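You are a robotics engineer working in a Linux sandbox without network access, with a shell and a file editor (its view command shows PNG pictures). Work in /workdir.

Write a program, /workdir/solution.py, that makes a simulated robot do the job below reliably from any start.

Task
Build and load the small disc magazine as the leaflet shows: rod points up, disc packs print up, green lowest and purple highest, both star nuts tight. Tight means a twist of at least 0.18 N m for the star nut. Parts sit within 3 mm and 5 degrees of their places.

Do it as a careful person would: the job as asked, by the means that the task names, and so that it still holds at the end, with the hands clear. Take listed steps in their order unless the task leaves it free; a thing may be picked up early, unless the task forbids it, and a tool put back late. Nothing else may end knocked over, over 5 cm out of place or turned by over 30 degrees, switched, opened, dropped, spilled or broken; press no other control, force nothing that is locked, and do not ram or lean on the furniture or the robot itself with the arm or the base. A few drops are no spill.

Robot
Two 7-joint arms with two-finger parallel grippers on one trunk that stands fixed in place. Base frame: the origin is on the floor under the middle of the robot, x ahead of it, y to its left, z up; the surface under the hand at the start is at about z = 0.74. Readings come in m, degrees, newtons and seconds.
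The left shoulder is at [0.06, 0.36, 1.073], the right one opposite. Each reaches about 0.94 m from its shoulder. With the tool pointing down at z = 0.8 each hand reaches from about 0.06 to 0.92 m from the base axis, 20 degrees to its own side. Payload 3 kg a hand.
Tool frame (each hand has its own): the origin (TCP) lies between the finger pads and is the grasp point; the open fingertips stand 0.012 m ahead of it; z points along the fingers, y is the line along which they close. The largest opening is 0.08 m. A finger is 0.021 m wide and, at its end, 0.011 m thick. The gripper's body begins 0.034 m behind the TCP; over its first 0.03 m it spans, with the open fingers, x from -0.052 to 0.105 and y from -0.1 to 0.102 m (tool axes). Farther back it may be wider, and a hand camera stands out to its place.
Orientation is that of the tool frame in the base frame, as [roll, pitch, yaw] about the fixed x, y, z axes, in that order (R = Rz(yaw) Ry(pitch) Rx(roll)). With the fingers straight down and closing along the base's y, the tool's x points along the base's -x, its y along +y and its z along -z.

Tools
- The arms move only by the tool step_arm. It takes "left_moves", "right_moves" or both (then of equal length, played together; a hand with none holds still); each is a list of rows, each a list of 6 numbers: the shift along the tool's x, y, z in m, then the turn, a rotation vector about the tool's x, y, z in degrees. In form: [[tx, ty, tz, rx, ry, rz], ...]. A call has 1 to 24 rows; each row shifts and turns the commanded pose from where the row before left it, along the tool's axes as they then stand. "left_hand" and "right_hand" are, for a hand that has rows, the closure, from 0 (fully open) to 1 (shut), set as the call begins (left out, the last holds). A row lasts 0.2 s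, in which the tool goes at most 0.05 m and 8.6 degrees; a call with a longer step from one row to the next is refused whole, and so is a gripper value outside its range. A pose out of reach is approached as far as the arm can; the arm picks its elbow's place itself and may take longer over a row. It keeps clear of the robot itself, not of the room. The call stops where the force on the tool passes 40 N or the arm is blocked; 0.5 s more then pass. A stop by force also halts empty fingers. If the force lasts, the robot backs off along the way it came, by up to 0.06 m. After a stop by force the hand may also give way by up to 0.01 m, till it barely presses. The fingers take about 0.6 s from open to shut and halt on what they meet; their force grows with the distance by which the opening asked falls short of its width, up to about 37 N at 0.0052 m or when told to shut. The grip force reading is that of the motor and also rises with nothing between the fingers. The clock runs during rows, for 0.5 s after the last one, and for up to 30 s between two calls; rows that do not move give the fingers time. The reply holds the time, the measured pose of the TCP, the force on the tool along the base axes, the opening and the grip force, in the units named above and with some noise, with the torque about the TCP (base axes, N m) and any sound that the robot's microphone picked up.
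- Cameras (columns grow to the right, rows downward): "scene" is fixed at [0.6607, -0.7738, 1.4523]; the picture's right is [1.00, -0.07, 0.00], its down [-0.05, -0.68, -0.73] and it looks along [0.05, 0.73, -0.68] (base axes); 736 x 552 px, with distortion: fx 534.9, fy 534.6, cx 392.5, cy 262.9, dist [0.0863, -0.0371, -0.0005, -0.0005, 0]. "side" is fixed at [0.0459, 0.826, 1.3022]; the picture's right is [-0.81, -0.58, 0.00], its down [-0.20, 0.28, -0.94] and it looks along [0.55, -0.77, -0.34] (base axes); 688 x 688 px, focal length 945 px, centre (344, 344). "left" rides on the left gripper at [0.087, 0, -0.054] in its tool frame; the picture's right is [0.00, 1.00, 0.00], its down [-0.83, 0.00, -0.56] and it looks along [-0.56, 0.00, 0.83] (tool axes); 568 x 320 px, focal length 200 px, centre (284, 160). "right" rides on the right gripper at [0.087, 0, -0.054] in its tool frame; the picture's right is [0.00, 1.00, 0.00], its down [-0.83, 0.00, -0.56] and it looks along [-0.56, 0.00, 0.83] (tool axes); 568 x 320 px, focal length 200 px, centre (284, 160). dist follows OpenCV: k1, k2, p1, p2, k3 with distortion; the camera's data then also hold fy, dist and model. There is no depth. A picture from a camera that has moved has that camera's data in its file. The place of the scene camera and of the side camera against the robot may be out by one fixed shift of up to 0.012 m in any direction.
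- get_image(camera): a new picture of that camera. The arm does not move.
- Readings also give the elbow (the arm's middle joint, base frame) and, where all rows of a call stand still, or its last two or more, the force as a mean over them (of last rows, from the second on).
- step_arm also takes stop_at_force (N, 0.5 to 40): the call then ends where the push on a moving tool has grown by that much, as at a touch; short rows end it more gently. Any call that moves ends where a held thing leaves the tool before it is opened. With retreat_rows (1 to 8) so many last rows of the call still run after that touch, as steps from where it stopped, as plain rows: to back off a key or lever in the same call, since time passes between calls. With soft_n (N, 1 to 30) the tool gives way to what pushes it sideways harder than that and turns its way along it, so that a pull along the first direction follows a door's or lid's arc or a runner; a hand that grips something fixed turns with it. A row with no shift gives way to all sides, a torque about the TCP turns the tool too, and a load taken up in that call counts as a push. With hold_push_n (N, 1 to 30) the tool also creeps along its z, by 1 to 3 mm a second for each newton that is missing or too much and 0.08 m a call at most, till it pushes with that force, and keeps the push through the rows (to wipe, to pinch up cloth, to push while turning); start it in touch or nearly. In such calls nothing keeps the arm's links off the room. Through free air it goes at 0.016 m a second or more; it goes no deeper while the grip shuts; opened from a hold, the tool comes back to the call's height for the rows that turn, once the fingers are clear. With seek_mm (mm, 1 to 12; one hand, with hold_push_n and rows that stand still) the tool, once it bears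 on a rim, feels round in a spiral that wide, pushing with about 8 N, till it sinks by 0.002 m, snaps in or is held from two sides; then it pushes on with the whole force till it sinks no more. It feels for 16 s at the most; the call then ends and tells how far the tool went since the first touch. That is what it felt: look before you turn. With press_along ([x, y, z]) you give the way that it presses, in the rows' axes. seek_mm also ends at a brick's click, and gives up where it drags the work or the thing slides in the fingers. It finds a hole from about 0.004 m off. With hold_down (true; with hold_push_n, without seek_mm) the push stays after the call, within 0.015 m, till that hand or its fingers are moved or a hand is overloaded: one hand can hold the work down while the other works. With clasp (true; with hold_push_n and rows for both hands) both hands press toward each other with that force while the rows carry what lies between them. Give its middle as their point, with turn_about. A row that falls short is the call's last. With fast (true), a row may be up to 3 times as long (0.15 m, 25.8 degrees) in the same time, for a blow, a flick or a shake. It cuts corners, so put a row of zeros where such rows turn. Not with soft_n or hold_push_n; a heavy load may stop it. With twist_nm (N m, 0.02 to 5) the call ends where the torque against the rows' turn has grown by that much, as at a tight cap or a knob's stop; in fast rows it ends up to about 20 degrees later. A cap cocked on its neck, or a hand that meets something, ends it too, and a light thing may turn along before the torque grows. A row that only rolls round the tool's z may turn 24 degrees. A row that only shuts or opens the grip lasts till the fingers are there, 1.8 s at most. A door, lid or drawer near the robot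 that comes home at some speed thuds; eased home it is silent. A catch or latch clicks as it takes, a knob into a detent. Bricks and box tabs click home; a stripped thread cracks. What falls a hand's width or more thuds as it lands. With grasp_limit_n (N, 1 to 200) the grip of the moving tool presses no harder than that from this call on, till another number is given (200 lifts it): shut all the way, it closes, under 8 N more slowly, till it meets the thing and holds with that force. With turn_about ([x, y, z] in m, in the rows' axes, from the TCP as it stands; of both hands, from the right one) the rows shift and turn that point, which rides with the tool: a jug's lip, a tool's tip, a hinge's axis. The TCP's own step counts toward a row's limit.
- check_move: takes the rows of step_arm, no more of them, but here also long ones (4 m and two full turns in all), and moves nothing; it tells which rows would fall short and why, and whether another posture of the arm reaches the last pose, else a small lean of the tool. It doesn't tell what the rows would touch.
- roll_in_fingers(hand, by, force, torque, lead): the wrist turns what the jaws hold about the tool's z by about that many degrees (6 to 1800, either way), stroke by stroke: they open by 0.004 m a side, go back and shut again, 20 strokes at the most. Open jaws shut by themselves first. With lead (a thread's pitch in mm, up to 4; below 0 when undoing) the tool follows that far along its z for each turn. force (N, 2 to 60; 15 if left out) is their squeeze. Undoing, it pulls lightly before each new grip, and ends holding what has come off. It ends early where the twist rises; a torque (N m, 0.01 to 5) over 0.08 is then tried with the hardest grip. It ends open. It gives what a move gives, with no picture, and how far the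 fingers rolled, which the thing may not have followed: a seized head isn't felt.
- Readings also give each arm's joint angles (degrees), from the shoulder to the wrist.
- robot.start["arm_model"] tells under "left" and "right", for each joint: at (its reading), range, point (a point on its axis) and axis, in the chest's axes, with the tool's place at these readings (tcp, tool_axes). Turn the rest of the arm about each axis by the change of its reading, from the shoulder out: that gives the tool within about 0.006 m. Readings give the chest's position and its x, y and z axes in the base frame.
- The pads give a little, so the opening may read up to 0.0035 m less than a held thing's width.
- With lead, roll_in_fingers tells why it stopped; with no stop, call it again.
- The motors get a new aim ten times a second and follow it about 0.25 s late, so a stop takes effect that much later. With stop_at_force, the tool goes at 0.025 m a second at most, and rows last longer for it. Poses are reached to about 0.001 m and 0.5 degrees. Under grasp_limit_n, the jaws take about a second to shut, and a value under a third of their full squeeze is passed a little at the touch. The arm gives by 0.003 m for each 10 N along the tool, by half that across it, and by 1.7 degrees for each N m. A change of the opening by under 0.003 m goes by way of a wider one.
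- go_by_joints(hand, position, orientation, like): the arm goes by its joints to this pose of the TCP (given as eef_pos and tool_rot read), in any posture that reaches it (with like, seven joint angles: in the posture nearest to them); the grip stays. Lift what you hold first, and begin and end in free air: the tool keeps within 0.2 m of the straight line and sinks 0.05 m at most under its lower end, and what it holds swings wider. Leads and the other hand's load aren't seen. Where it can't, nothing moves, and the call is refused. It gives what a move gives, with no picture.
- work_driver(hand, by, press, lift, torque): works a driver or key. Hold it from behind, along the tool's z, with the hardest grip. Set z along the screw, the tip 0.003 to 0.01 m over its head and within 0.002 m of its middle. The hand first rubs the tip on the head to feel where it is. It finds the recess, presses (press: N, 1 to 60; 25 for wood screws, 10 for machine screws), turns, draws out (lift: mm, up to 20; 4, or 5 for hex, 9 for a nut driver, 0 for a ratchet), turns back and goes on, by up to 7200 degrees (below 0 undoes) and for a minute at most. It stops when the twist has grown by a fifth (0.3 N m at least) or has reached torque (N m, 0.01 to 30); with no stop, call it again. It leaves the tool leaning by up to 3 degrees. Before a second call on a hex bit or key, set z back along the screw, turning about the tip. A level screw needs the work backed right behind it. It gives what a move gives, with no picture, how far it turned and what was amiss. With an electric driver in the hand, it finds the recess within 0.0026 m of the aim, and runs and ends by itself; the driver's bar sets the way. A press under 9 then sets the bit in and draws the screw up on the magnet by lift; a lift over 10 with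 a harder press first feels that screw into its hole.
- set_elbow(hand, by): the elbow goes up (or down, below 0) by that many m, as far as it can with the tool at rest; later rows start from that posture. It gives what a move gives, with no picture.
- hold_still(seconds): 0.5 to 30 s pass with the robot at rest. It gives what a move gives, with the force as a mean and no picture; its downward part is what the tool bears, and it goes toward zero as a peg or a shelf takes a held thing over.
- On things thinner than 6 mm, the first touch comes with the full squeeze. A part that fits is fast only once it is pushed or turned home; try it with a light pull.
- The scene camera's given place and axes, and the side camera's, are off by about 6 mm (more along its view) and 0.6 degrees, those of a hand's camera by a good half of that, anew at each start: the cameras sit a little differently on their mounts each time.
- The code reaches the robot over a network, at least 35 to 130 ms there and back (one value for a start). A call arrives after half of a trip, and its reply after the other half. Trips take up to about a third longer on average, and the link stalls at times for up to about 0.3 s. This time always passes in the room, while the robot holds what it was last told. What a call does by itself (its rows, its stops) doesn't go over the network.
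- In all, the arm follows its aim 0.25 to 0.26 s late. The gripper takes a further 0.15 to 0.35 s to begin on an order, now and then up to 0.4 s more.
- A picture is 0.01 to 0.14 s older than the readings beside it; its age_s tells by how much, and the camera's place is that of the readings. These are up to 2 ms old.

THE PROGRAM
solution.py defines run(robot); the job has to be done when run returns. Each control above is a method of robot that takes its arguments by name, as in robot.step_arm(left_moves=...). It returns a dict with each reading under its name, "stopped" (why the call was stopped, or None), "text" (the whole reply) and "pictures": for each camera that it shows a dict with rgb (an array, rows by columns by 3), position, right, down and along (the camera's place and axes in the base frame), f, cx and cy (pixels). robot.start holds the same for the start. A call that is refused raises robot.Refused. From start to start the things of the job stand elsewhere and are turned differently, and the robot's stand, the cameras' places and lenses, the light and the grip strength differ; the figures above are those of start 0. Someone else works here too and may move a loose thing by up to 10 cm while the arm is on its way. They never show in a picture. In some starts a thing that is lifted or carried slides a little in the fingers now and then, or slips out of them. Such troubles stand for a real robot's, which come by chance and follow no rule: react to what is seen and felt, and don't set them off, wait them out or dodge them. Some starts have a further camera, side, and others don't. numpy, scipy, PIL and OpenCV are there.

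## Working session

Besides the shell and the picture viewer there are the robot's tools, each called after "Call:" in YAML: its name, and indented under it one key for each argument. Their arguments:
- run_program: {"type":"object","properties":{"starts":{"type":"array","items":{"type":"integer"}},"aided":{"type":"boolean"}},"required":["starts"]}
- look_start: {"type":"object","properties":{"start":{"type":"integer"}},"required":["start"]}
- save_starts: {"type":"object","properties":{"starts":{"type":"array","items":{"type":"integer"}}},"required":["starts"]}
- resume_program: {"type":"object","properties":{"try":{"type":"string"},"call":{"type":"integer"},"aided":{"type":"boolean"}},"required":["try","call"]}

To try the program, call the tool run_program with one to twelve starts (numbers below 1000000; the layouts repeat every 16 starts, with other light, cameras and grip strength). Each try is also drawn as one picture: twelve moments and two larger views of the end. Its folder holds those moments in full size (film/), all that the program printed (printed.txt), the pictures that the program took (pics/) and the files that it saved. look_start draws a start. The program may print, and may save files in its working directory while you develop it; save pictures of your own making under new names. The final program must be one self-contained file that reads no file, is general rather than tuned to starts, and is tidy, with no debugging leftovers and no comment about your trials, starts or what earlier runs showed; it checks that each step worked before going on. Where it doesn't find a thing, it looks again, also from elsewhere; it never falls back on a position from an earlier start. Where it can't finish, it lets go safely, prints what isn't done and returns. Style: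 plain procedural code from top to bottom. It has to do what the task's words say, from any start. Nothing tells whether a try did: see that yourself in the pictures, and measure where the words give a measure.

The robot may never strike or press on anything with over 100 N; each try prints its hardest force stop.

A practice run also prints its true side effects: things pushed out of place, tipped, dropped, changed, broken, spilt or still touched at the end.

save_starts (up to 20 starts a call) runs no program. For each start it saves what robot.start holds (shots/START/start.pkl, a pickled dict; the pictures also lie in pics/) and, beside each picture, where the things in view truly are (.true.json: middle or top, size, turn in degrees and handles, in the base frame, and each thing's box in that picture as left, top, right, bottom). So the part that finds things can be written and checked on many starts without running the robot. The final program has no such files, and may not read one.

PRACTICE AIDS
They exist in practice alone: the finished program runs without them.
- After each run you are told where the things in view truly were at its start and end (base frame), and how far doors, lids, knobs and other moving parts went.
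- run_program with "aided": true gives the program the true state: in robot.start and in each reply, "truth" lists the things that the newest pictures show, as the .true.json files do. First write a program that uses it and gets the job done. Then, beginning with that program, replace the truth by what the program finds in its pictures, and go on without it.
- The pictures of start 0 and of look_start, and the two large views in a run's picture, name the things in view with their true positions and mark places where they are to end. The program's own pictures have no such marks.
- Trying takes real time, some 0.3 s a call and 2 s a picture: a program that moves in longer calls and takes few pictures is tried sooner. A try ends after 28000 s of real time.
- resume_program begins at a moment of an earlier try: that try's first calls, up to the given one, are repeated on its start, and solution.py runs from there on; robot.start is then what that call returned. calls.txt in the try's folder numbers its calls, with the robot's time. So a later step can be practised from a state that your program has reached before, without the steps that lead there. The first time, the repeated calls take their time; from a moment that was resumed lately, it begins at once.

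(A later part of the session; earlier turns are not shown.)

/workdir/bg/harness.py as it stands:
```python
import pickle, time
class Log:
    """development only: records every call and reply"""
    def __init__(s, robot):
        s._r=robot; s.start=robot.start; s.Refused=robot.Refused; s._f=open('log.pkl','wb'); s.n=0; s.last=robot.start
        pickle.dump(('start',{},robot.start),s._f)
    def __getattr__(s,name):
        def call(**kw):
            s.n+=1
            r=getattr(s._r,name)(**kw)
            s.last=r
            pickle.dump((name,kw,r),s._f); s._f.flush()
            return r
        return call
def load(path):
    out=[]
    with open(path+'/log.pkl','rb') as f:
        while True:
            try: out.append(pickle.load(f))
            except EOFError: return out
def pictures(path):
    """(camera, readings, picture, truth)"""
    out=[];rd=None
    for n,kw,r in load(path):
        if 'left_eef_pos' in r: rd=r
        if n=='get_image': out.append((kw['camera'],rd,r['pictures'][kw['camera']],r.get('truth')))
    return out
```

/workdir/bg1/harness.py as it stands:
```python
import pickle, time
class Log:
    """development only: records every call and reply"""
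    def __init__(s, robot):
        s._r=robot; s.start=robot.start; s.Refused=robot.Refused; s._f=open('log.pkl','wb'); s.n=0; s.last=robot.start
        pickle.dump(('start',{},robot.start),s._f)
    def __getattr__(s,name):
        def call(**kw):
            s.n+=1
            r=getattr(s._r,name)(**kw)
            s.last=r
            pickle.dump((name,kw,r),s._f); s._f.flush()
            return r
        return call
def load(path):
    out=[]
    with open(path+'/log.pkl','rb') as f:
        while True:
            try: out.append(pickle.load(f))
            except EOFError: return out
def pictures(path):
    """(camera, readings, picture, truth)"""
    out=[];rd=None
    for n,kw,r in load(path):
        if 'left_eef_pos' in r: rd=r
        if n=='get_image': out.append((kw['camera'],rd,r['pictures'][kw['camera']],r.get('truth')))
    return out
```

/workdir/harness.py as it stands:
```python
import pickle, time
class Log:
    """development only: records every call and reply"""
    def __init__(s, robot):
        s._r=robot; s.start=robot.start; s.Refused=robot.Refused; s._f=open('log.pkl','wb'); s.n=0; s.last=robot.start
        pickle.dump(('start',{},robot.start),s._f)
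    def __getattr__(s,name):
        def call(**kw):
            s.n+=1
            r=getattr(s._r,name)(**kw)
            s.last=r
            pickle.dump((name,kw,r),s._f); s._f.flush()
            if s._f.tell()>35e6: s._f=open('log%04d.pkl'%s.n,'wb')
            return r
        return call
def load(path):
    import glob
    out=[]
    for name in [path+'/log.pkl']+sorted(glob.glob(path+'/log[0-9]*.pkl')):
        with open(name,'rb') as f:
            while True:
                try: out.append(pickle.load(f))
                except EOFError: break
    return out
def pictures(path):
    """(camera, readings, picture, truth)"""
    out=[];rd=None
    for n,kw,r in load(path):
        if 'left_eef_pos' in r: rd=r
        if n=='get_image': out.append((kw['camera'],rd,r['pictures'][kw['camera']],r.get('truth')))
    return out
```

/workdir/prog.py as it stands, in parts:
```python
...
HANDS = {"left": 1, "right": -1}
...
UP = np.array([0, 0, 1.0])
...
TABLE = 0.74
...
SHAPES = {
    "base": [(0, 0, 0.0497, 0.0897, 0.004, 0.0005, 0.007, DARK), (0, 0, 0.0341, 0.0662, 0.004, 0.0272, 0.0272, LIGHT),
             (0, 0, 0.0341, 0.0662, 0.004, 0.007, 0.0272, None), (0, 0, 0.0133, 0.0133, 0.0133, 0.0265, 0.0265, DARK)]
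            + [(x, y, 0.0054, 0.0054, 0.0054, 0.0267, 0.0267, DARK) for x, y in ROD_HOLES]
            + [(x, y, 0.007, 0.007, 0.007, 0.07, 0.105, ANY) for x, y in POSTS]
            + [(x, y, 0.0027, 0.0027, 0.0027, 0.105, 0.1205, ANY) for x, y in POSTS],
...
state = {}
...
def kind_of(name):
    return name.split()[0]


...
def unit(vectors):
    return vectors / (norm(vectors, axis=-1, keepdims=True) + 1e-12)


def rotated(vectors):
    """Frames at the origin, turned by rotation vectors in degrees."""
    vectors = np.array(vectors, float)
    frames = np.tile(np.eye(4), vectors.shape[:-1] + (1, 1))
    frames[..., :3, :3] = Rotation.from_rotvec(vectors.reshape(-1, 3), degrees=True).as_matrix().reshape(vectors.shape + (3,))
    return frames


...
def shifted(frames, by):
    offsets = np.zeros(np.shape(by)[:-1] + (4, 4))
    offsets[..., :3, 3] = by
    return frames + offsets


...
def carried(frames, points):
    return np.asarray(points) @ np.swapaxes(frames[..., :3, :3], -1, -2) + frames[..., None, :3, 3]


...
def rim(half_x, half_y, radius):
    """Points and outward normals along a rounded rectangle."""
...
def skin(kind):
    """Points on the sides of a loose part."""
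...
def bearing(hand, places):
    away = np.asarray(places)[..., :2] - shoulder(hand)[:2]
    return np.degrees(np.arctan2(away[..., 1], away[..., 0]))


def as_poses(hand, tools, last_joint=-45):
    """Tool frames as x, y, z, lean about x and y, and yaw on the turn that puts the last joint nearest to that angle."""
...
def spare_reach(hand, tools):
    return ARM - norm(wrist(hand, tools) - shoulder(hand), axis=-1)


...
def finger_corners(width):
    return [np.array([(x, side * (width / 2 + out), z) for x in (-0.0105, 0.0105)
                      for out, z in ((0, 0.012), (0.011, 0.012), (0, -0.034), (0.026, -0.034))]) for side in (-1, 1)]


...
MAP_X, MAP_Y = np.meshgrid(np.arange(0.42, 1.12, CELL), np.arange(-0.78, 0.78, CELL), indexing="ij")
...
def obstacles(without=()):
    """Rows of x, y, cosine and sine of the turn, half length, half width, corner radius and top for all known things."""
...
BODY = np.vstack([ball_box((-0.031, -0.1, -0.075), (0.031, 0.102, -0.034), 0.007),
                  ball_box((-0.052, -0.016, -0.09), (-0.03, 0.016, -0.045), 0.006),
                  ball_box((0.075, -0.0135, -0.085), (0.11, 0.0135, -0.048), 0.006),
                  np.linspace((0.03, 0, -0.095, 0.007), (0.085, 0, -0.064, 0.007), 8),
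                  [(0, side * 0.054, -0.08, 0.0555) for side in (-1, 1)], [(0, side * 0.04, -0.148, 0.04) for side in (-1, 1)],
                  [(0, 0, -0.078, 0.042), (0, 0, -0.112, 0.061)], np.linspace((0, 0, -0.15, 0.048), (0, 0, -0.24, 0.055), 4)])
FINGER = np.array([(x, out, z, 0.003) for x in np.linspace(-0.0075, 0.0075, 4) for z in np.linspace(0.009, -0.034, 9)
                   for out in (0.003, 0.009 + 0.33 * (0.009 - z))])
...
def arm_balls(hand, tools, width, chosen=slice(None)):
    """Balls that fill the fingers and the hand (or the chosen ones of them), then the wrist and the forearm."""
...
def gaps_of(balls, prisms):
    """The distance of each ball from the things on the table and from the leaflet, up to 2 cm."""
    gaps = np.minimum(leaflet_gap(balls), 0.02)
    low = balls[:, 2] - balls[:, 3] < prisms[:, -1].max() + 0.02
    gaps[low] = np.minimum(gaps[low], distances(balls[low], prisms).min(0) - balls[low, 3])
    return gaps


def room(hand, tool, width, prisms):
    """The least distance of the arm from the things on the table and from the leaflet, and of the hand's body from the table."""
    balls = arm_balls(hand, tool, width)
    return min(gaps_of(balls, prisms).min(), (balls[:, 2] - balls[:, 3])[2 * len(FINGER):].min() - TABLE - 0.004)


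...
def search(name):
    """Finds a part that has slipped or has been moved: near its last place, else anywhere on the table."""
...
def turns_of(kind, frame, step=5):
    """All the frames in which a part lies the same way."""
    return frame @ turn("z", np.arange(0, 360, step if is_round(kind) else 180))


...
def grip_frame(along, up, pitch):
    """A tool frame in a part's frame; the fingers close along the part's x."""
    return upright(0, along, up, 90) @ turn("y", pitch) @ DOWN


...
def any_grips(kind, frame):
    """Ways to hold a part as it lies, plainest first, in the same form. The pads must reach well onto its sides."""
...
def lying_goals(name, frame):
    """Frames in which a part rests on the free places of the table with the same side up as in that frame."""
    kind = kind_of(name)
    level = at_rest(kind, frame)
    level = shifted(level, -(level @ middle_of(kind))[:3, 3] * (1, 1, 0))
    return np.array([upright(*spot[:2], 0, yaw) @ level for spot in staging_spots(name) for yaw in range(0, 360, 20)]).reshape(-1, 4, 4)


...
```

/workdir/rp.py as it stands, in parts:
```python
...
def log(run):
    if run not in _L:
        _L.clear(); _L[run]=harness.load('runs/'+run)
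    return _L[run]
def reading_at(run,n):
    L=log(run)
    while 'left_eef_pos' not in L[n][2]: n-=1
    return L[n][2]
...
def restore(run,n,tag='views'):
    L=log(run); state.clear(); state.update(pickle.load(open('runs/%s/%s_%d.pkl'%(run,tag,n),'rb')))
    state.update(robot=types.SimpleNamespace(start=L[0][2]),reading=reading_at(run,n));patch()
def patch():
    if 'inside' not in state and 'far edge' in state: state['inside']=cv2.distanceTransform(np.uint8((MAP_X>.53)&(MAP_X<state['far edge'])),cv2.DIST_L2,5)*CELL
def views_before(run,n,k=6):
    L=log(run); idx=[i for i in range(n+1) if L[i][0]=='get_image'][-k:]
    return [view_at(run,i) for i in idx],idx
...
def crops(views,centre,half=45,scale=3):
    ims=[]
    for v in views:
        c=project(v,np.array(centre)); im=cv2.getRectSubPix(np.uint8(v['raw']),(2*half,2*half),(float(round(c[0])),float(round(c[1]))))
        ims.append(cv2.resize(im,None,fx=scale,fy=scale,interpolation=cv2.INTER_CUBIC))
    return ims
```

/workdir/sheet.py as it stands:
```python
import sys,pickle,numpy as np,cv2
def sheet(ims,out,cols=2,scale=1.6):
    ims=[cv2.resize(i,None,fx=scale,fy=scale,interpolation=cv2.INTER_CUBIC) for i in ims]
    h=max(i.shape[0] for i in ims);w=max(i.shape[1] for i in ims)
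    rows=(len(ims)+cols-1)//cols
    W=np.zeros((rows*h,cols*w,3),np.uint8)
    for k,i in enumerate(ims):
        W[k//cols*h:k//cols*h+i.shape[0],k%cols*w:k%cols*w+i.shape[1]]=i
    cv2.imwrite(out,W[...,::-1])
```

```bash
cd /workdir; cat dev.py
```

```text
"""development driver: logging, injected drops, experiments"""
import sys,os,json,pickle,time,traceback
os.environ['OMP_NUM_THREADS']='1'
import numpy as np
from harness import Log
np.set_printoptions(suppress=True,linewidth=200)
NAME={'cylinder':'lift cylinder','plate':'lift plate','green':'fine disc pack','red':'medium disc pack','purple':'coarse disc pack','ring':'ring plate','nut':'star nut','block':'rod block','rod':'guide rod'}
class Dropper(Log):
    def __init__(s,robot,P,seed,chance,wild,kinds):
        Log.__init__(s,robot);s.P=P;s.rng=np.random.default_rng(seed);s.chance=chance;s.wild=wild;s.kinds=kinds;s.seen=None;s.count=None;s.done=set();s.truth=None
    def get_image(s,**kw):
        r=Log.__getattr__(s,'get_image')(**kw)
        if r.get('truth'):s.truth=r['truth']
        return r
    def step_arm(s,**kw):
        P=s.P;raw=Log.__getattr__(s,'step_arm');held=P.state['held']
        if held is not s.seen:
            s.seen=held;s.count=None
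            if held and held['name'] not in s.done and P.kind_of(held['name']) in s.kinds:
                s.done.add(held['name'])
                if s.rng.random()<s.chance:s.count=int(s.rng.integers(3,30))
        key=held and held['hand']+'_moves'
        if held and s.count is not None and key in kw and held['hand']+'_hand' not in kw:
            rows=kw[key];h=held['hand']
            if 'stop_at_force' in kw:s.count=1
            if s.count>len(rows):s.count-=len(rows)
            else:
                raw(**dict(kw,**{key:rows[:s.count]}));rest=rows[s.count:];s.count=None;wild=s.rng.random()<s.wild and 'stop_at_force' not in kw and P.kind_of(held['name'])!='rod'
                if wild:
                    up=P.tool_of(h)[2,:3];raw(**{key:[[*(up*.02).tolist(),0,0,0]]*int(s.rng.integers(3,5))})
                    a=float(s.rng.choice([-1,1])*s.rng.uniform(3,7));raw(**{key:[[0,0,0,0,a,0]]*7})
                more=[] if wild or 'stop_at_force' in kw else rest[:4];P.print('DBG DROP at',(P.tool_of(h)@held['frame'])[:3,3].round(3),(P.tool_of(h)@held['frame'])[:2,2].round(2),len(more))
                raw(**{key:more or [[0.]*6],h+'_hand':max(0.,1-(held['width']+.004)/.08)});raw(**{key:[[0.]*6]*2})
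                r=raw(**{key:[[0.]*6],h+'_hand':1.});P.print('DBG INJECT',held['name'],'wild' if wild else '',r[h+'_eef_pos'],r[h+'_width'])
                return r
        return raw(**kw)
def truth_of(robot,name,near=None):
    T=[t for t in robot.truth or [] if t['name']==NAME[name.split()[0]]]
    if near is not None and T:T=[min(T,key=lambda t:np.linalg.norm(np.array(t['centre'])-near))]
    return [{k:t[k] for k in t if k in('centre','tilt','yaw','foot_top_z')} for t in T]
def main(robot):
    import importlib,cv2,prog as P
    importlib.reload(P);cv2.setNumThreads(1)
    start=int(os.getcwd().split('start')[-1]) if 'start' in os.getcwd() else 0
    modes=json.load(open('/workdir/modes.json'));mode=modes.get(str(start),modes['default'])
    robot=Dropper(robot,P,start,mode.get('chance',0),mode.get('wild',0),mode.get('kinds',list(NAME)));t0=time.time();f=open('dbg.txt','w')
    def p(*a):
        print('[%d]'%robot.n,*a,file=f,flush=True)
        if not str(a[0]).startswith('DBG'):print(str(a[0])[:150],*a[1:])
    P.print=p
    def snap(tag):
        pickle.dump({k:v for k,v in P.state.items() if k not in('robot','reading')},open('%s_%d.pkl'%(tag,robot.n),'wb'))
    search0,around0,step0=P.search,P.views_around,P.do_step
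    def search(name):
        F=search0(name);m=(F@P.middle_of(P.kind_of(name)))[:3,3]
        p('DBG FOUND',name,m.round(4),'tilt',round(float(np.degrees(np.arccos(np.clip(F[2,2],-1,1)))),1),'truth',truth_of(robot,name,m));return F
    def around(hand,place):
        v=around0(hand,place)
        if P.state['missing']:snap('views')
        return v
    def step(k):
        snap('step');return step0(k)
    P.search,P.views_around,P.do_step=search,around,step
    try:
        if 'exp' in mode:importlib.import_module(mode['exp']).go(P,robot,mode,p)
        else:P.run(robot)
    except Exception:
        p('ERROR',traceback.format_exc()[-900:])
    p('DBG real time',round(time.time()-t0),'cwd',os.getcwd())
```

```bash
cd /workdir; cat > x.py <<'E'
import re,rp,numpy as np,glob
for s in range(128,140):
    run='026_start%d'%s; txt=open('runs/%s/dbg.txt'%run).read().split('\n')
    L=rp.log(run)
    slip=None
    for l in txt:
        m=re.match(r'\[(\d+)\] (.*)',l)
        if not m: continue
        n=int(m.group(1))
        if 'slipped' in l or 'not seen' in l: slip=n
        if 'is not found' in l:
            rods={}
            for i in range(slip,n+1):
                for t in L[i][2].get('truth') or []:
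                    if t['name']=='guide rod' and (abs(t['centre'][2]-0.801)>0.002 or t['tilt']>1):
                        k=tuple(np.round(t['centre'],2)); rods.setdefault(k,[t['centre'],t['yaw'],t['tilt'],0,i]); rods[k][3]+=1
            base=[t['centre'] for t in L[0][2]['truth'] if 'base' in t['name']]
            print(s,slip,n,'base',base[0][:2],list(rods.values()))
E
python x.py
```

```text
Traceback (most recent call last):
  File "/workdir/x.py", line 18, in <module>
    print(s,slip,n,'base',base[0][:2],list(rods.values()))
                          ~~~~^^^
IndexError: list index out of range
```

```bash
cd /workdir; sed -i "s/base=\[t.*/base=[[0,0]]/" x.py; python x.py; python -c "
import rp
L=rp.log('026_start129'); print([(t['name'],t['centre']) for t in L[0][2]['truth']])"
```

```text
128 273 357 base [0, 0] [[[0.627, -0.183, 0.008], 43.0, 91, 1, 273], [[0.628, -0.183, 0.005], 44.0, 90, 84, 274]]
129 136 219 base [0, 0] [[[0.538, 0.491, 0.745], -59.0, 90, 84, 136]]
129 285 382 base [0, 0] [[[0.677, 0.35, 0.745], -31.0, 90, 98, 285], [[0.538, 0.491, 0.745], -59.0, 90, 98, 285], [[0.755, 0.27, 0.761], 142.0, 72, 98, 285]]
129 400 495 base [0, 0] [[[0.879, 0.145, 0.745], 138.0, 90, 96, 400], [[0.677, 0.35, 0.745], -31.0, 90, 96, 400], [[0.538, 0.491, 0.745], -59.0, 90, 96, 400], [[0.755, 0.27, 0.761], 142.0, 72, 96, 400]]
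131 406 492 base [0, 0] [[[0.319, -0.53, 0.005], -9.0, 90, 87, 406]]
133 169 266 base [0, 0] [[[0.676, 0.066, 0.754], 172.0, 89, 98, 169]]
135 489 600 base [0, 0] []
136 113 197 base [0, 0] [[[0.859, 0.048, 0.745], -133.0, 90, 85, 113]]
138 187 285 base [0, 0] [[[0.978, 0.034, 0.745], 177.0, 90, 99, 187]]
[('lift cylinder', [0.836, 0.159, 0.764]), ('lift plate', [0.899, 0.305, 0.747]), ('guide rod', [0.784, 0.485, 0.801]), ('guide rod', [0.786, 0.439, 0.801]), ('guide rod', [0.788, 0.393, 0.801]), ('guide rod', [0.79, 0.347, 0.801]), ('fine disc pack', [0.68, -0.105, 0.747]), ('medium disc pack', [0.615, 0.209, 0.747]), ('coarse disc pack', [0.665, 0.026, 0.747]), ('ring plate', [0.819, -0.057, 0.745]), ('star nut', [0.893, 0.152, 0.749]), ('star nut', [0.661, 0.121, 0.749]), ('rod block', [0.787, 0.416, 0.754])]
```

```bash
cd /workdir; cat > x.py <<'E'
import re,rp,numpy as np
for s,a,b in ((128,404,408),(128,439,442),(131,310,314)):
    L=rp.log('026_start%d'%s)
    for i in range(a,b):
        n,kw,r=L[i][:3]
        if n!='step_arm': continue
        h='left' if 'left_moves' in kw else 'right'
        print(s,i,len(kw[h+'_moves']),{k:(np.round(v,2) if k=='press_along' else v) for k,v in kw.items() if 'moves' not in k},r[h+'_eef_pos'],r[h+'_tool_rot'],'F',r[h+'_contact_force'],'T',r[h+'_torque'],(r['stopped'] or '')[:60])
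        if r['stopped'] and '40' in r['stopped']: print('   ',[l[:300] for l in r['text'].split('\n') if not l.startswith(('left','right','chest','time'))])
E
python x.py; tail -5 runs/026_start128/printed.txt; ls runs/026_start128 | tr '\n' ' '
```

```text
128 404 3 {'stop_at_force': 8} [0.6716, -0.0362, 0.7957] [-179.9, 28.0, -179.9] F [-0.9, -0.3, -0.2] T [0.05, 0.0, -0.03] 
128 405 15 {'stop_at_force': 2.5} [0.6717, -0.0357, 0.7652] [-179.9, 28.0, -179.9] F [0.0, -0.3, 0.7] T [-0.02, 0.0, -0.02] stopped in row 13 (right hand): the force on the tool change
128 406 24 {'hold_push_n': 3, 'press_along': array([0.47, 0.  , 0.88])} [0.6465, 0.055, 0.7555] [-179.9, 28.0, -179.9] F [-1.3, -1.2, 2.6] T [0.0, 0.05, 0.0] 
128 407 11 {'hold_push_n': 3, 'press_along': array([0.47, 0.  , 0.88])} [0.6385, 0.0811, 0.7555] [-179.9, 27.9, -179.8] F [1.8, 0.5, 1.5] T [0.02, -0.13, -0.04] stopped in row 8 (right hand): the force on the tool passed 
    ['stops so far: 1, the hardest at 40 N', 'stopped in row 8 (right hand): the force on the tool passed its limit at 40 N (the readings are from after the stop); the commanded pose is now the measured one']
128 439 9 {} [0.6753, -0.0753, 0.7948] [-179.7, 27.9, -179.9] F [-0.6, -0.2, -1.1] T [0.01, -0.01, 0.0] 
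128 440 14 {'stop_at_force': 2.5} [0.6759, -0.0757, 0.7649] [179.7, 28.0, 179.9] F [-0.1, 0.7, 0.4] T [0.02, 0.0, -0.01] stopped in row 12 (right hand): the force on the tool change
128 441 24 {'hold_push_n': 3, 'press_along': array([ 0.47, -0.  ,  0.88])} [0.6571, -0.006, 0.7556] [-179.9, 28.0, -179.9] F [0.0, -0.4, 0.0] T [0.02, 0.03, 0.04] stopped in row 20 (right hand): the force on the tool passed
    ['stops so far: 2, the hardest at 40 N', 'stopped in row 20 (right hand): the force on the tool passed its limit at 40 N (the readings are from after the stop); the commanded pose is now the measured one']
131 310 3 {'stop_at_force': 8} [0.6288, 0.0441, 0.7929] [179.9, 0.0, 120.1] F [0.3, 0.3, -0.7] T [0.0, -0.05, 0.03] 
131 311 3 {'stop_at_force': 8} [0.6288, 0.0442, 0.7919] [179.9, 0.0, 120.1] F [0.5, -0.3, -0.2] T [0.01, 0.02, 0.0] 
131 312 14 {'stop_at_force': 2.5} [0.6282, 0.043, 0.7521] [179.9, 0.0, 120.1] F [-0.4, -0.8, 0.5] T [0.0, -0.04, 0.01] stopped in row 14 (left hand): the force on the tool changed
131 313 24 {'hold_push_n': 3, 'press_along': array([ 0., -0.,  1.])} [0.6322, 0.056, 0.7539] [179.9, 0.1, 120.1] F [0.1, -0.1, 0.3] T [0.06, 0.04, 0.0] stopped in row 5 (left hand): the force on the tool passed i
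    ['stops so far: 1, the hardest at 40 N', 'stopped in row 5 (left hand): the force on the tool passed its limit at 40 N (the readings are from after the stop); the commanded pose is now the measured one']
LOST The rod 2 is not found.
The rod 1 slipped out of the fingers.
The right arm was stopped: stopped in row 8 (right hand): the force on the tool passed its limit at 40 N (the readings are from after the stop); the c
The right arm was stopped: stopped in row 20 (right hand): the force on the tool passed its limit at 40 N (the readings are from after the stop); the 
The rod 1 is not seen where it should be.
calls.txt dbg.txt film film.png log.pkl log0202.pkl log0384.pkl log0560.pkl pics printed.txt solution.py step_111.pkl step_126.pkl step_143.pkl step_212.pkl step_230.pkl step_273.pkl step_357.pkl step_36.pkl step_372.pkl step_407.pkl step_441.pkl step_472.pkl step_494.pkl step_529.pkl step_66.pkl step_93.pkl views_126.pkl views_158.pkl views_170.pkl views_244.pkl views_285.pkl views_307.pkl views_319.pkl views_332.pkl views_344.pkl views_357.pkl views_386.pkl views_399.pkl views_422.pkl views_435.pkl views_456.pkl views_469.pkl views_485.pkl views_509.pkl views_521.pkl views_543.pkl 
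```

```bash
cd /workdir; ls runs/026_start137 runs/026_start130 runs/026_start138 runs/026_start139| grep step | tr '\n' ' '; cat > x.py <<'E'
import rp,time
from rp import *
import matplotlib; matplotlib.use('Agg'); import matplotlib.pyplot as plt
cases=[('026_start137',300),('026_start137',386),('026_start130',176),('026_start138',331),('026_start139',255),('026_start132',188)]
fig,ax=plt.subplots(3,2,figsize=(16,11))
for a,(run,n) in zip(ax.ravel(),cases):
    import os,re
    steps=sorted(int(re.findall(r'\d+',f)[0]) for f in os.listdir('runs/'+run) if f.startswith('step_'))
    k=min(s for s in steps if s>=n); restore(run,k,'step'); SHAPES['junk']=SHAPES['rod']
    for name,F in list(state['things'].items())+list(state['missing'].items()):
        if name=='base':
            for x,y,hx,hy,r,*_ in SHAPES['base']:
                p=carried(F,np.c_[rim(hx,hy,r)[0]+(x,y),np.zeros(len(rim(hx,hy,r)[0]))]); a.plot(-p[:,1],p[:,0],'k.',ms=1)
        else:
            p=carried(F,skin(kind_of(name))); a.plot(-p[:,1],p[:,0],'.',ms=2); a.text(-p[:,1].mean(),p[:,0].mean(),name,fontsize=8)
    a.plot(-MAP_Y[0],state['far edge'],'k');a.set_aspect(1);a.set_xlim(-.6,.6);a.set_ylim(.5,1.02);a.set_title(run+' %d'%k)
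plt.tight_layout();plt.savefig('v/a.png',dpi=80)
E
python x.py
```

```text
step_112.pkl step_128.pkl step_161.pkl step_199.pkl step_214.pkl step_248.pkl step_280.pkl step_281.pkl step_300.pkl step_351.pkl step_36.pkl step_365.pkl step_405.pkl step_428.pkl step_451.pkl step_477.pkl step_508.pkl step_83.pkl step_120.pkl step_160.pkl step_174.pkl step_236.pkl step_252.pkl step_285.pkl step_300.pkl step_318.pkl step_352.pkl step_36.pkl step_372.pkl step_386.pkl step_407.pkl step_435.pkl step_502.pkl step_521.pkl step_54.pkl step_66.pkl step_67.pkl step_109.pkl step_163.pkl step_187.pkl step_285.pkl step_307.pkl step_331.pkl step_352.pkl step_36.pkl step_436.pkl step_457.pkl step_489.pkl step_57.pkl step_93.pkl step_101.pkl step_117.pkl step_163.pkl step_189.pkl step_224.pkl step_241.pkl step_255.pkl step_36.pkl step_67.pkl Traceback (most recent call last):
  File "/workdir/x.py", line 3, in <module>
    import matplotlib; matplotlib.use('Agg'); import matplotlib.pyplot as plt
    ^^^^^^^^^^^^^^^^^
ModuleNotFoundError: No module named 'matplotlib'
```

View /workdir/v/a.png

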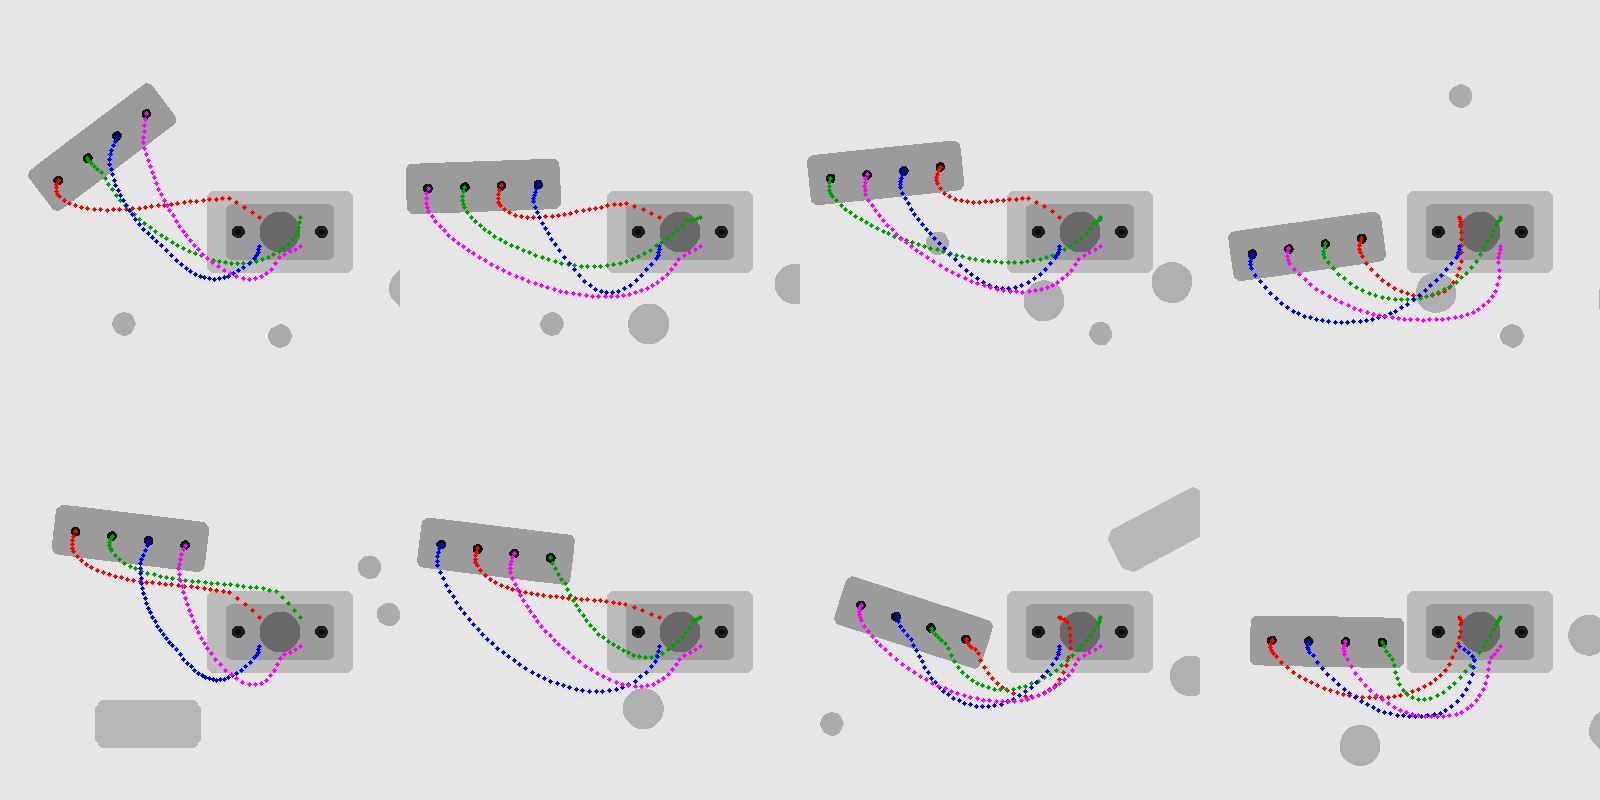

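```bash
cd /workdir; cat >> rp.py <<'E'
def rod_frame(mid,axis):
    axis=unit(np.array(axis,float)); F=rotated(180*unit(axis+UP+1e-9)); return shifted(F,np.array(mid)-0.053*axis)
def after(run,n):
    """state after the FOUND line at call n (rods only)"""
    import os,re
    steps=sorted(int(re.findall(r'\d+',f)[0]) for f in os.listdir('runs/'+run) if f.startswith('step_'))
    restore(run,max(s for s in steps if s<n),'step'); SHAPES['junk']=SHAPES['rod']; state['reading']=reading_at(run,n)
    l=[l for l in open('runs/%s/dbg.txt'%run) if l.startswith('[%d] DBG search'%n)][-1]
    name=re.search(r'search (rod \d)',l).group(1); v=[np.array(x.split(),float) for x in re.findall(r'\[([^\]]*)\]',l)[2:]]
    state['missing'].pop(name,None); state['things'][name]=rod_frame(*v); return name
def plot(title='',S=700,extra=()):
    im=np.full((int(.52*S),int(1.1*S),3),235,np.uint8); px=lambda p:(int((.55-p[1])*S),int((1.02-p[0])*S))
    for name,F in state['things'].items():
        if name=='base':
            for x,y,hx,hy,r,*_ in SHAPES['base']:
                cv2.polylines(im,[np.array([px(p) for p in carried(F,np.c_[rim(hx,hy,r)[0]+(x,y),np.zeros(len(rim(hx,hy,r)[0]))])][::1])],False,(0,0,0),1) if hx==r else cv2.polylines(im,[cv2.convexHull(np.array([px(p) for p in carried(F,np.c_[rim(hx,hy,r)[0]+(x,y),np.zeros(len(rim(hx,hy,r)[0]))])]))],True,(0,0,0),1)
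        else:
            P=carried(F,skin(kind_of(name))); col=(0,0,220) if kind_of(name) in('rod','junk') else (120,120,120)
            cv2.polylines(im,[cv2.convexHull(np.array([px(p) for p in P]))],True,col,1); cv2.putText(im,name[:3]+name[-1],px(P.mean(0)),0,.35,col)
            if kind_of(name)=='rod': cv2.circle(im,px(carried(F,[(0,0,.106)])[0]),3,(0,160,0),-1)
    for p in extra: cv2.circle(im,px(p),1,(200,0,0),-1)
    cv2.polylines(im,[np.array([px(p) for p in zip(state['far edge'],MAP_Y[0])])],False,(0,0,0)); cv2.putText(im,title,(5,15),0,.5,(0,0,0)); return im
E
cat > x.py <<'E'
from rp import *
import time
ims=[]
for run,n in [('026_start137',300),('026_start137',386),('026_start130',176),('026_start138',331),('026_start139',143),('026_start132',188)]:
    name=after(run,n); ims.append(plot('%s %d %s'%(run,n,name)))
    print(run,n,[(f.__name__,bool(f(name))) for f in (plan_fit,plan_lift_out,plan_drag,plan_clearing)],len(state['failed']))
cv2.imwrite('v/a.png',np.vstack([np.hstack(ims[i:i+2]) for i in (0,2,4)]))
E
python x.py
```

```text
026_start137 300 [('plan_fit', False), ('plan_lift_out', False), ('plan_drag', False), ('plan_clearing', False)] 1
026_start137 386 [('plan_fit', True), ('plan_lift_out', False), ('plan_drag', False), ('plan_clearing', False)] 3
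026_start130 176 [('plan_fit', False), ('plan_lift_out', False), ('plan_drag', False), ('plan_clearing', True)] 1
026_start138 331 [('plan_fit', False), ('plan_lift_out', False), ('plan_drag', False), ('plan_clearing', False)] 0
026_start139 143 [('plan_fit', False), ('plan_lift_out', False), ('plan_drag', False), ('plan_clearing', True)] 0
026_start132 188 [('plan_fit', False), ('plan_lift_out', False), ('plan_drag', True), ('plan_clearing', True)] 2
```

View /workdir/v/a.png

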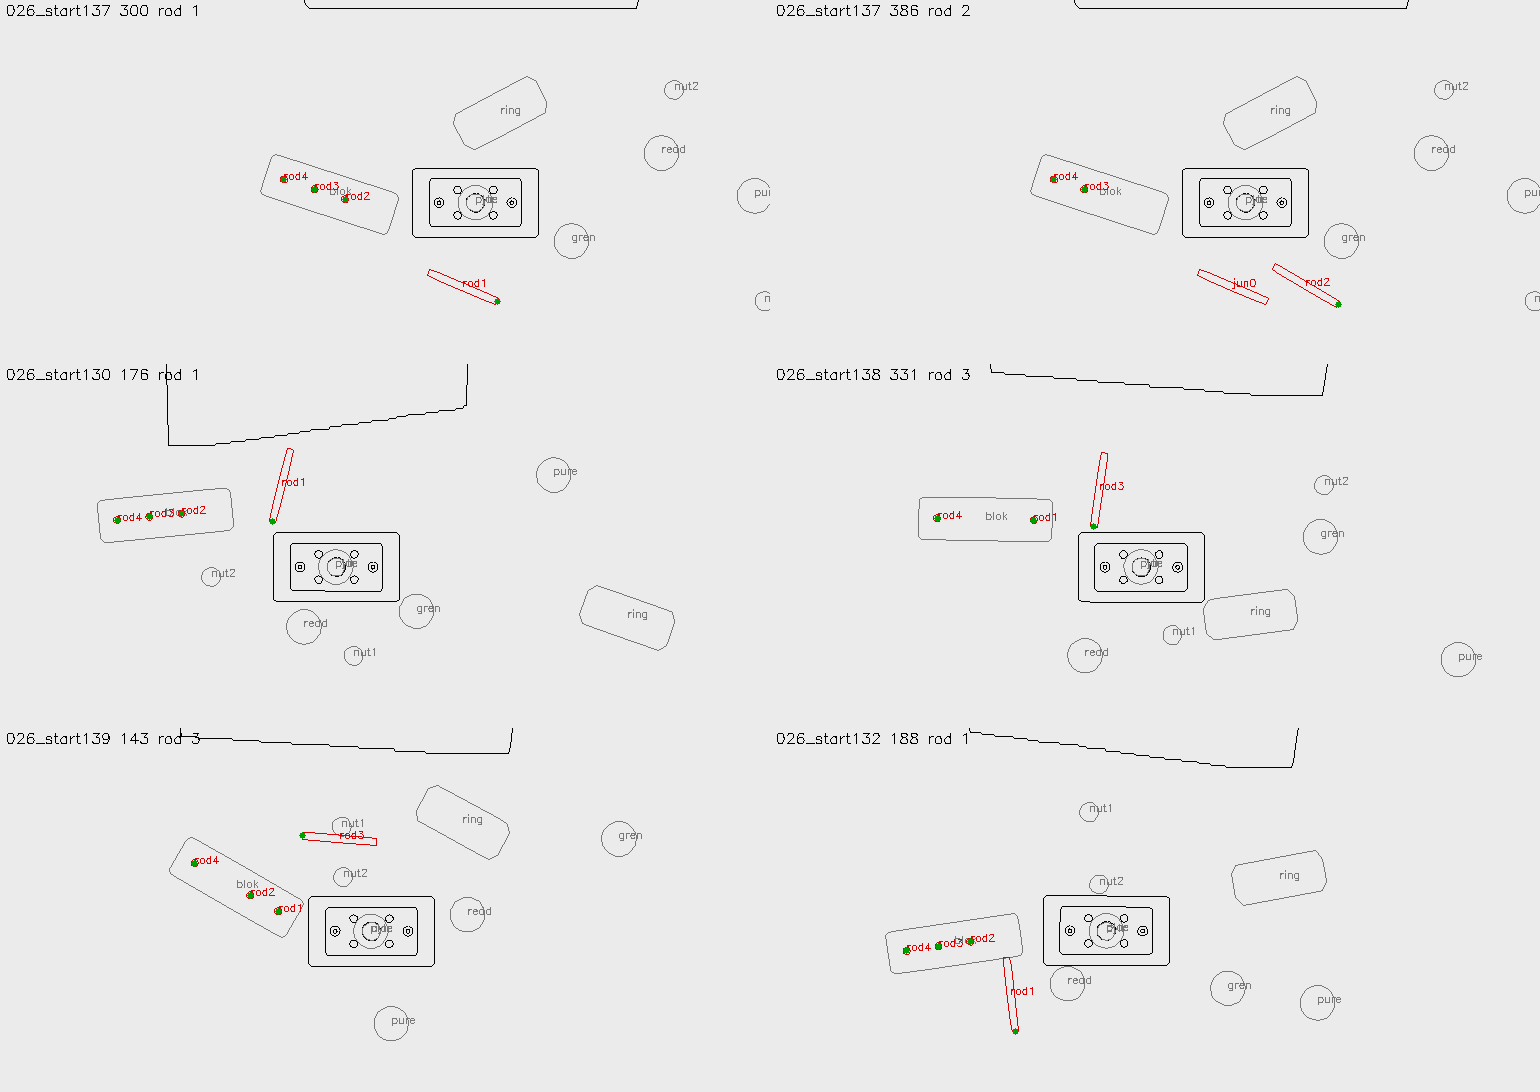

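```bash
cd /workdir; cat > x.py <<'E'
from rp import *
import time
nf=2*len(FINGER); 
def part(i): 
    if i<nf: return 'finger'
    if i<nf+len(BODY): return 'body%s'%BODY[i-nf][:4].round(3).tolist()
    return 'arm%d'%(i-nf-len(BODY))
for run,n in [('026_start137',300),('026_start130',176),('026_start138',331),('026_start139',143),('026_start132',188)]:
    name=after(run,n); F=state['things'][name]; prisms=obstacles([name]); print(run,n,F[:3,2])
    for hand in HANDS:
        best=[]
        for up in (0.003,0.01,0.018,0.035,0.05,0.07,0.089,0.096):
          for pitch in list(range(-140,-39,10))+list(range(40,141,10)):
            tools=turns_of('rod',F)@grip_frame(0,up,pitch)
            tools=tools[(np.abs(tools[:,2,1])<.45)&(tools[:,2,2]<0)]
            low=carried(tools,np.vstack(finger_corners(.018)))[...,2].min(1)
            tools=shifted(tools,-tools[:,:3,2]*((TABLE+.001-low)/-tools[:,2,2])[:,None])
            poses=as_poses(hand,tools); wound=np.abs(HANDS[hand]*(poses[:,5]-bearing(hand,poses))+45)
            for t,w,ps in zip(tools,wound,poses):
                sp=spare_reach(hand,t)
                if sp>0:
                    b=arm_balls(hand,t,.018); g=gaps_of(b,prisms); r=room(hand,t,.018,prisms)
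                    best.append((r,up,pitch,round(w),round(sp,3),ps[3:].round().tolist(),part(g.argmin()),round(g.min(),4)))
        best.sort(key=lambda b:-b[0])
        print('  ',hand,len([b for b in best if b[0]>.002]),len([b for b in best if b[0]>.002 and b[3]<145]))
        for b in [b for b in best if b[3]<145][:2]: print('      ',np.round(b[0],4),*b[1:])
E
python x.py
```

```text
026_start137 300 [-0.3879 -0.9217  0.    ]
   left 500 265
       0.02 0.05 -80 26 0.099 [4.0, -16.0, -112.0] finger 0.02
       0.02 0.07 -80 25 0.092 [4.0, -16.0, -112.0] finger 0.02
   right 546 253
       0.02 0.035 80 2 0.224 [4.0, -16.0, 68.0] finger 0.02
       0.02 0.05 80 1 0.235 [4.0, -16.0, 68.0] finger 0.02
026_start130 176 [-0.9695  0.2451  0.    ]
   left 58 58
       0.0173 0.05 -80 135 0.011 [3.0, -11.0, -195.0] body[0.0, 0.054, -0.08, 0.056] 0.0173
       0.0173 0.05 80 45 0.011 [3.0, -11.0, -15.0] body[0.0, -0.054, -0.08, 0.056] 0.0173
   right 0 0
       -0.038 0.096 40 107 0.001 [6.0, -54.0, -26.0] body[0.0, -0.054, -0.08, 0.056] -0.038
       -0.038 0.096 -40 73 0.001 [6.0, -54.0, 154.0] body[0.0, 0.054, -0.08, 0.056] -0.038
026_start138 331 [-0.9896  0.1439  0.    ]
   left 2 2
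       0.0052 0.035 -70 126 0.004 [8.0, -22.0, -190.0] body[0.0, -0.054, -0.08, 0.056] 0.0052
       0.0025 0.018 -60 127 0.011 [6.0, -31.0, -191.0] arm2 0.0025
   right 0 0
       -0.0275 0.05 60 90 0.003 [19.0, -34.0, -16.0] body[0.0, -0.054, -0.08, 0.056] -0.0275
       -0.0275 0.05 -60 90 0.003 [19.0, -34.0, 164.0] body[0.0, 0.054, -0.08, 0.056] -0.0275
026_start139 143 [ 0.088   0.9961 -0.    ]
   left 0 0
       -0.0064 0.05 70 34 0.012 [-22.0, -17.0, -99.0] body[0.0, -0.054, -0.08, 0.056] -0.0064
       -0.0092 0.07 90 31 0.007 [-2.0, -20.0, -95.0] body[0.0, -0.054, -0.08, 0.056] -0.0092
   right 0 0
       -0.0207 0.01 -130 22 0.002 [39.0, -20.0, 92.0] body[0.014, 0.095, -0.041, 0.007] -0.0207
       -0.0213 0.003 -130 23 0.005 [39.0, -20.0, 92.0] body[0.014, 0.095, -0.041, 0.007] -0.0213
026_start132 188 [-0.9931 -0.117   0.    ]
   left 520 520
       0.02 0.035 -70 113 0.232 [-1.0, -20.0, -173.0] finger 0.02
       0.02 0.035 -60 113 0.249 [1.0, -30.0, -172.0] finger 0.02
   right 368 368
       0.02 0.035 -70 99 0.014 [-1.0, -20.0, 187.0] finger 0.02
       0.02 0.035 -60 99 0.033 [1.0, -30.0, 188.0] finger 0.02
```

```bash
cd /workdir; cat > x.py <<'E'
from rp import *
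import time
nf=2*len(FINGER); 
def part(i): 
    if i<nf: return 'finger'
    if i<nf+len(BODY): return 'body%s'%BODY[i-nf][:4].round(3).tolist()
    return 'arm%d'%(i-nf-len(BODY))
for run,n in [('026_start137',300),('026_start130',176),('026_start132',188)]:
    name=after(run,n); F=state['things'][name]; prisms=obstacles([name]); G=any_grips('rod',F); print(run,n,F[:3,2],F[:3,3],len(G), len(lying_goals(name,F)))
    for hand in HANDS:
        best=[]
        for aw,lean,grip,w in G:
            tools=turns_of('rod',F)@grip
            tools=tools[(np.abs(tools[:,2,1])<.42)&(tools[:,2,2]<0)]
            low=carried(tools,np.vstack(finger_corners(.018)))[...,2].min(1)
            tools=tools[low>TABLE+.0007]
            if not len(tools):continue
            poses=as_poses(hand,tools); wound=np.abs(HANDS[hand]*(poses[:,5]-bearing(hand,poses))+45)
            for t,w,ps in zip(tools,wound,poses):
                sp=spare_reach(hand,t)
                if sp>0:
                    b=arm_balls(hand,t,.018); g=gaps_of(b,prisms); r=room(hand,t,.018,prisms)
                    best.append((r,grip[:3,3].round(3).tolist(),round(w),round(sp,3),ps[3:].round().tolist(),part(g.argmin()),round(g.min(),4)))
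        best.sort(key=lambda b:-b[0])
        print('  ',hand,len(best),len([b for b in best if b[0]>.002]),len([b for b in best if b[0]>.002 and b[2]<145]))
        for b in [b for b in best if b[2]<145][:2]: print('      ',np.round(b[0],4),*b[1:])
E
python x.py
```

```text
026_start137 300 [-0.3879 -0.9217  0.    ] [ 0.6306 -0.0624  0.745 ] 1430 144
   left 8 0 0
       0.001 [-0.0, -0.011, 0.091] 24 0.069 [-18.0, 10.0, -112.0] body[0.024, 0.095, -0.059, 0.007] 0.001
       -0.0055 [-0.0, -0.011, 0.048] 28 0.04 [19.0, -6.0, -113.0] body[0.024, 0.095, -0.041, 0.007] -0.0055
   right 8 0 0
       0.0015 [0.0, 0.011, 0.091] 1 0.159 [-18.0, 10.0, 68.0] body[0.0, -0.054, -0.08, 0.056] 0.0015
       -0.0039 [0.0, 0.011, 0.048] 3 0.219 [19.0, -6.0, 67.0] body[-0.024, -0.093, -0.041, 0.007] -0.0039
026_start130 176 [-0.9695  0.2451  0.    ] [0.8981 0.1348 0.745 ] 1430 144
   left 20 14 14
       0.0139 [-0.0, -0.01, 0.052] 134 0.011 [-2.0, -10.0, -194.0] body[0.0, -0.054, -0.08, 0.056] 0.0139
       0.0139 [0.0, 0.01, 0.052] 46 0.011 [-2.0, -10.0, -14.0] body[0.0, 0.054, -0.08, 0.056] 0.0139
   right 0 0 0
026_start132 188 [-0.9931 -0.117   0.    ] [0.6919 0.2122 0.745 ] 1430 144
   left 16 8 8
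       0.02 [-0.0, -0.011, 0.048] 114 0.235 [4.0, -20.0, -174.0] finger 0.02
       0.02 [0.0, 0.011, 0.048] 66 0.235 [4.0, -20.0, 6.0] finger 0.02
   right 4 4 4
       0.02 [-0.0, -0.011, 0.048] 97 0.03 [4.0, -20.0, 186.0] finger 0.02
       0.02 [0.0, 0.011, 0.048] 83 0.03 [4.0, -20.0, 6.0] finger 0.02
```

```bash
cd /workdir; grep -h "measure rod 1" runs/026_start132/dbg.txt | tr '\n' ';'; echo; sed -n '/^\[124\]/,/^\[348\]/p' runs/026_start135/dbg.txt | grep "search\|grip\|plan\|lower\|seated\|slide" | cut -c1-150; grep "search" runs/026_start133/dbg.txt runs/026_start136/dbg.txt -h | head -24| cut -c1-120;  cat > x.py <<'E'
from rp import *
from sheet import sheet
ims=[]
for run,n,c in (('026_start133',184,(0.676,0.066,0.754)),('026_start135',296,(0.847,-0.225,0.745))):
    import os,re
    k=min(int(re.findall(r'\d+',f)[0]) for f in os.listdir('runs/'+run) if f.startswith('views_') and int(re.findall(r'\d+',f)[0])>=n-1)
    restore(run,k); V,idx=views_before(run,k)
    for v,i in zip(V,idx): v['raw']=log(run)[i][2]['pictures'][v['hand']]['rgb']
    ims+=crops(V,c,55,2.4)
sheet(ims,'v/a.png',6,1)
E
python x.py
```

```text
[144] DBG measure rod 1 [-0.2  0.2] 0.96;[147] DBG measure rod 1 [ 0.  -0.3] 0.84;[190] DBG measure rod 1 [-0.6  3.1] 0.63;[213] DBG measure rod 1 [-1.5 -0. ] 0.35;[228] DBG measure rod 1 [-2.  -0.3] 0.3;[243] DBG measure rod 1 [-1.1  0.2] 0.62;[246] DBG measure rod 1 [ 0.3 -0.4] 0.98;[289] DBG measure rod 1 [ 0.4 -0.3] 0.88;[311] DBG measure rod 1 [-1.4  0.2] 0.84;[314] DBG measure rod 1 [-1.   3.5] 0.85;
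[137] DBG search rod 3 [ 0.748 -0.104  0.873] 0.65 [ 0.843  -0.0514  0.745 ] [-0.886  0.463  0.   ]
[149] DBG search rod 3 [ 0.843 -0.051  0.745] 0.57 [ 0.8431 -0.0509  0.745 ] [-0.882  0.471  0.   ]
[171] DBG search rod 3 [ 0.843 -0.051  0.747] 0.61 [ 0.8431 -0.0511  0.745 ] [-0.885  0.465 -0.   ]
[193] DBG search rod 3 [ 0.864 -0.072  0.745] 0.57 [ 0.8629 -0.0709  0.745 ] [-0.883  0.47   0.   ]
[215] DBG search rod 3 [ 0.862 -0.071  0.747] 0.61 [ 0.8629 -0.071   0.745 ] [-0.883  0.469  0.   ]
[239] DBG search rod 3 [ 0.853 -0.11   0.745] 0.64 [ 0.8564 -0.0937  0.745 ] [-0.963  0.271  0.   ]
[262] DBG search rod 3 [ 0.856 -0.234  0.745] 0.69 [ 0.829  -0.1762  0.745 ] [-0.526  0.85  -0.   ]
[274] DBG search rod 3 [ 0.829 -0.176  0.745] 0.7 [ 0.8289 -0.1764  0.7448] [-0.508  0.861  0.011]
[296] DBG search rod 3 [ 0.844 -0.234  0.745] 0.67 [ 0.8474 -0.2248  0.745 ] [ 0.496 -0.868  0.   ]
[296] DBG plan rod 3 right 0.86 [  0.838  -0.209   0.753   0.151  -0.264 -60.253] [  0.748  -0.104   0.843  -5.725  -8.199 -34.924] True t 776.3
[305] DBG grip rod 3 right 0.0091 [34.8  0.   7.5] [0.5, 0.5, -0.7]
[308] DBG slide rod 3 -1 2.32 2.32
[311] DBG slide rod 3 -1 2.4 2.4
[325] DBG grip rod 3 left 0.0095 [16.  -0.  90.4] [0.7, 0.3, 0.1]
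[329] DBG slide rod 3 0 2.4 2.4
[331] DBG slide rod 3 0 1.86 1.86
[344] DBG lower rod 3 0 [-0.6 -0.2  0.3] lowest -7.0 [0.5, -0.2, -0.1]
[348] DBG seated rod 3 0.4
[130] DBG search rod 1 [0.816 0.247 0.842] 0.98 [0.8162 0.2466 0.801 ] [0. 0. 1.]
[183] DBG search rod 2 [0.692 0.096 0.872] 0.57 [0.6771 0.0647 0.7527] [0.106 0.994 0.026]
[205] DBG search rod 2 [0.839 0.653 0.771] 0.15 [0.8392 0.2862 0.801 ] [0. 0. 1.]
[217] DBG search rod 2 [0.986 0.004 0.763] 0.58 [0.984  0.0155 0.7777] [ 0.159 -0.987  0.003]
[230] DBG search rod 2 [ 0.835 -0.53   0.768] 0.23 [ 0.8613 -0.5268  0.793 ] [-0.  0.  1.]
[242] DBG search rod 2 [0.73  0.069 0.74 ] 0.74 [0.6759 0.0653 0.7529] [-0.156 -0.987  0.033]
[254] DBG search rod 2 [0.676 0.065 0.753] 0.56 [0.6772 0.0655 0.752 ] [0.086 0.996 0.   ]
[266] DBG search rod 2 [0.851 0.306 0.74 ] 0.41 [0.9359 0.3199 0.7986] [-0.265 -0.281  0.922]
[294] DBG search rod 3 [0.692 0.11  0.859] 0.56 [0.6801 0.063  0.7541] [-0.263 -0.965  0.   ]
[306] DBG search rod 3 [0.68  0.063 0.754] 0.65 [0.6766 0.127  0.7514] [-0.694 -0.703 -0.157]
[318] DBG search rod 3 [0.677 0.127 0.751] 0.52 [0.6762 0.1279 0.7507] [0.659 0.721 0.214]
[339] DBG search rod 3 [ 0.985 -0.028  0.768] 0.51 [ 0.9849 -0.0058  0.7782] [ 0.223 -0.973 -0.062]
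[352] DBG search rod 3 [ 0.824 -0.53   0.769] 0.24 [ 0.8784 -0.5272  0.793 ] [ 0. -0.  1.]
[364] DBG search rod 3 [0.842 0.651 0.775] 0.2 [0.9376 0.6558 0.7876] [-1.     0.007 -0.021]
[376] DBG search rod 3 [0.73  0.069 0.74 ] 0.73 [0.6767 0.127  0.7512] [-0.693 -0.702 -0.16 ]
[388] DBG search rod 3 [0.677 0.127 0.751] 0.6 [0.6763 0.1278 0.7509] [0.655 0.723 0.219]
[482] DBG search rod 4 [0.684 0.114 0.842] 0.77 [0.6364 0.0992 0.745 ] [-0.259 -0.966  0.   ]
[494] DBG search rod 4 [0.636 0.099 0.745] 0.78 [0.6364 0.0993 0.745 ] [-0.258 -0.966 -0.   ]
[515] DBG search rod 4 [0.67  0.225 0.745] 0.71 [0.6784 0.2066 0.745 ] [-0.262 -0.965 -0.   ]
[126] DBG search rod 4 [ 0.749 -0.004  0.873] 0.28 [0.8595 0.0478 0.7436] [-0.746  0.666  0.025]
[148] DBG search rod 4 [ 0.929 -0.296  0.769] 0.34 [ 0.9363 -0.2641  0.78  ] [ 0.071  0.945 -0.32 ]
[160] DBG search rod 4 [1.053 0.564 0.774] 0.17 [1.0876 0.4526 0.8237] [ 0.857 -0.167 -0.488]
[172] DBG search rod 4 [ 0.916 -0.215  0.775] 0.38 [ 0.9365 -0.2806  0.7789] [-0.016 -0.996  0.087]
[184] DBG search rod 4 [ 0.731 -0.03   0.74 ] 0.17 [ 0.6975 -0.0683  0.7722] [-0.071 -0.997  0.   ]
```

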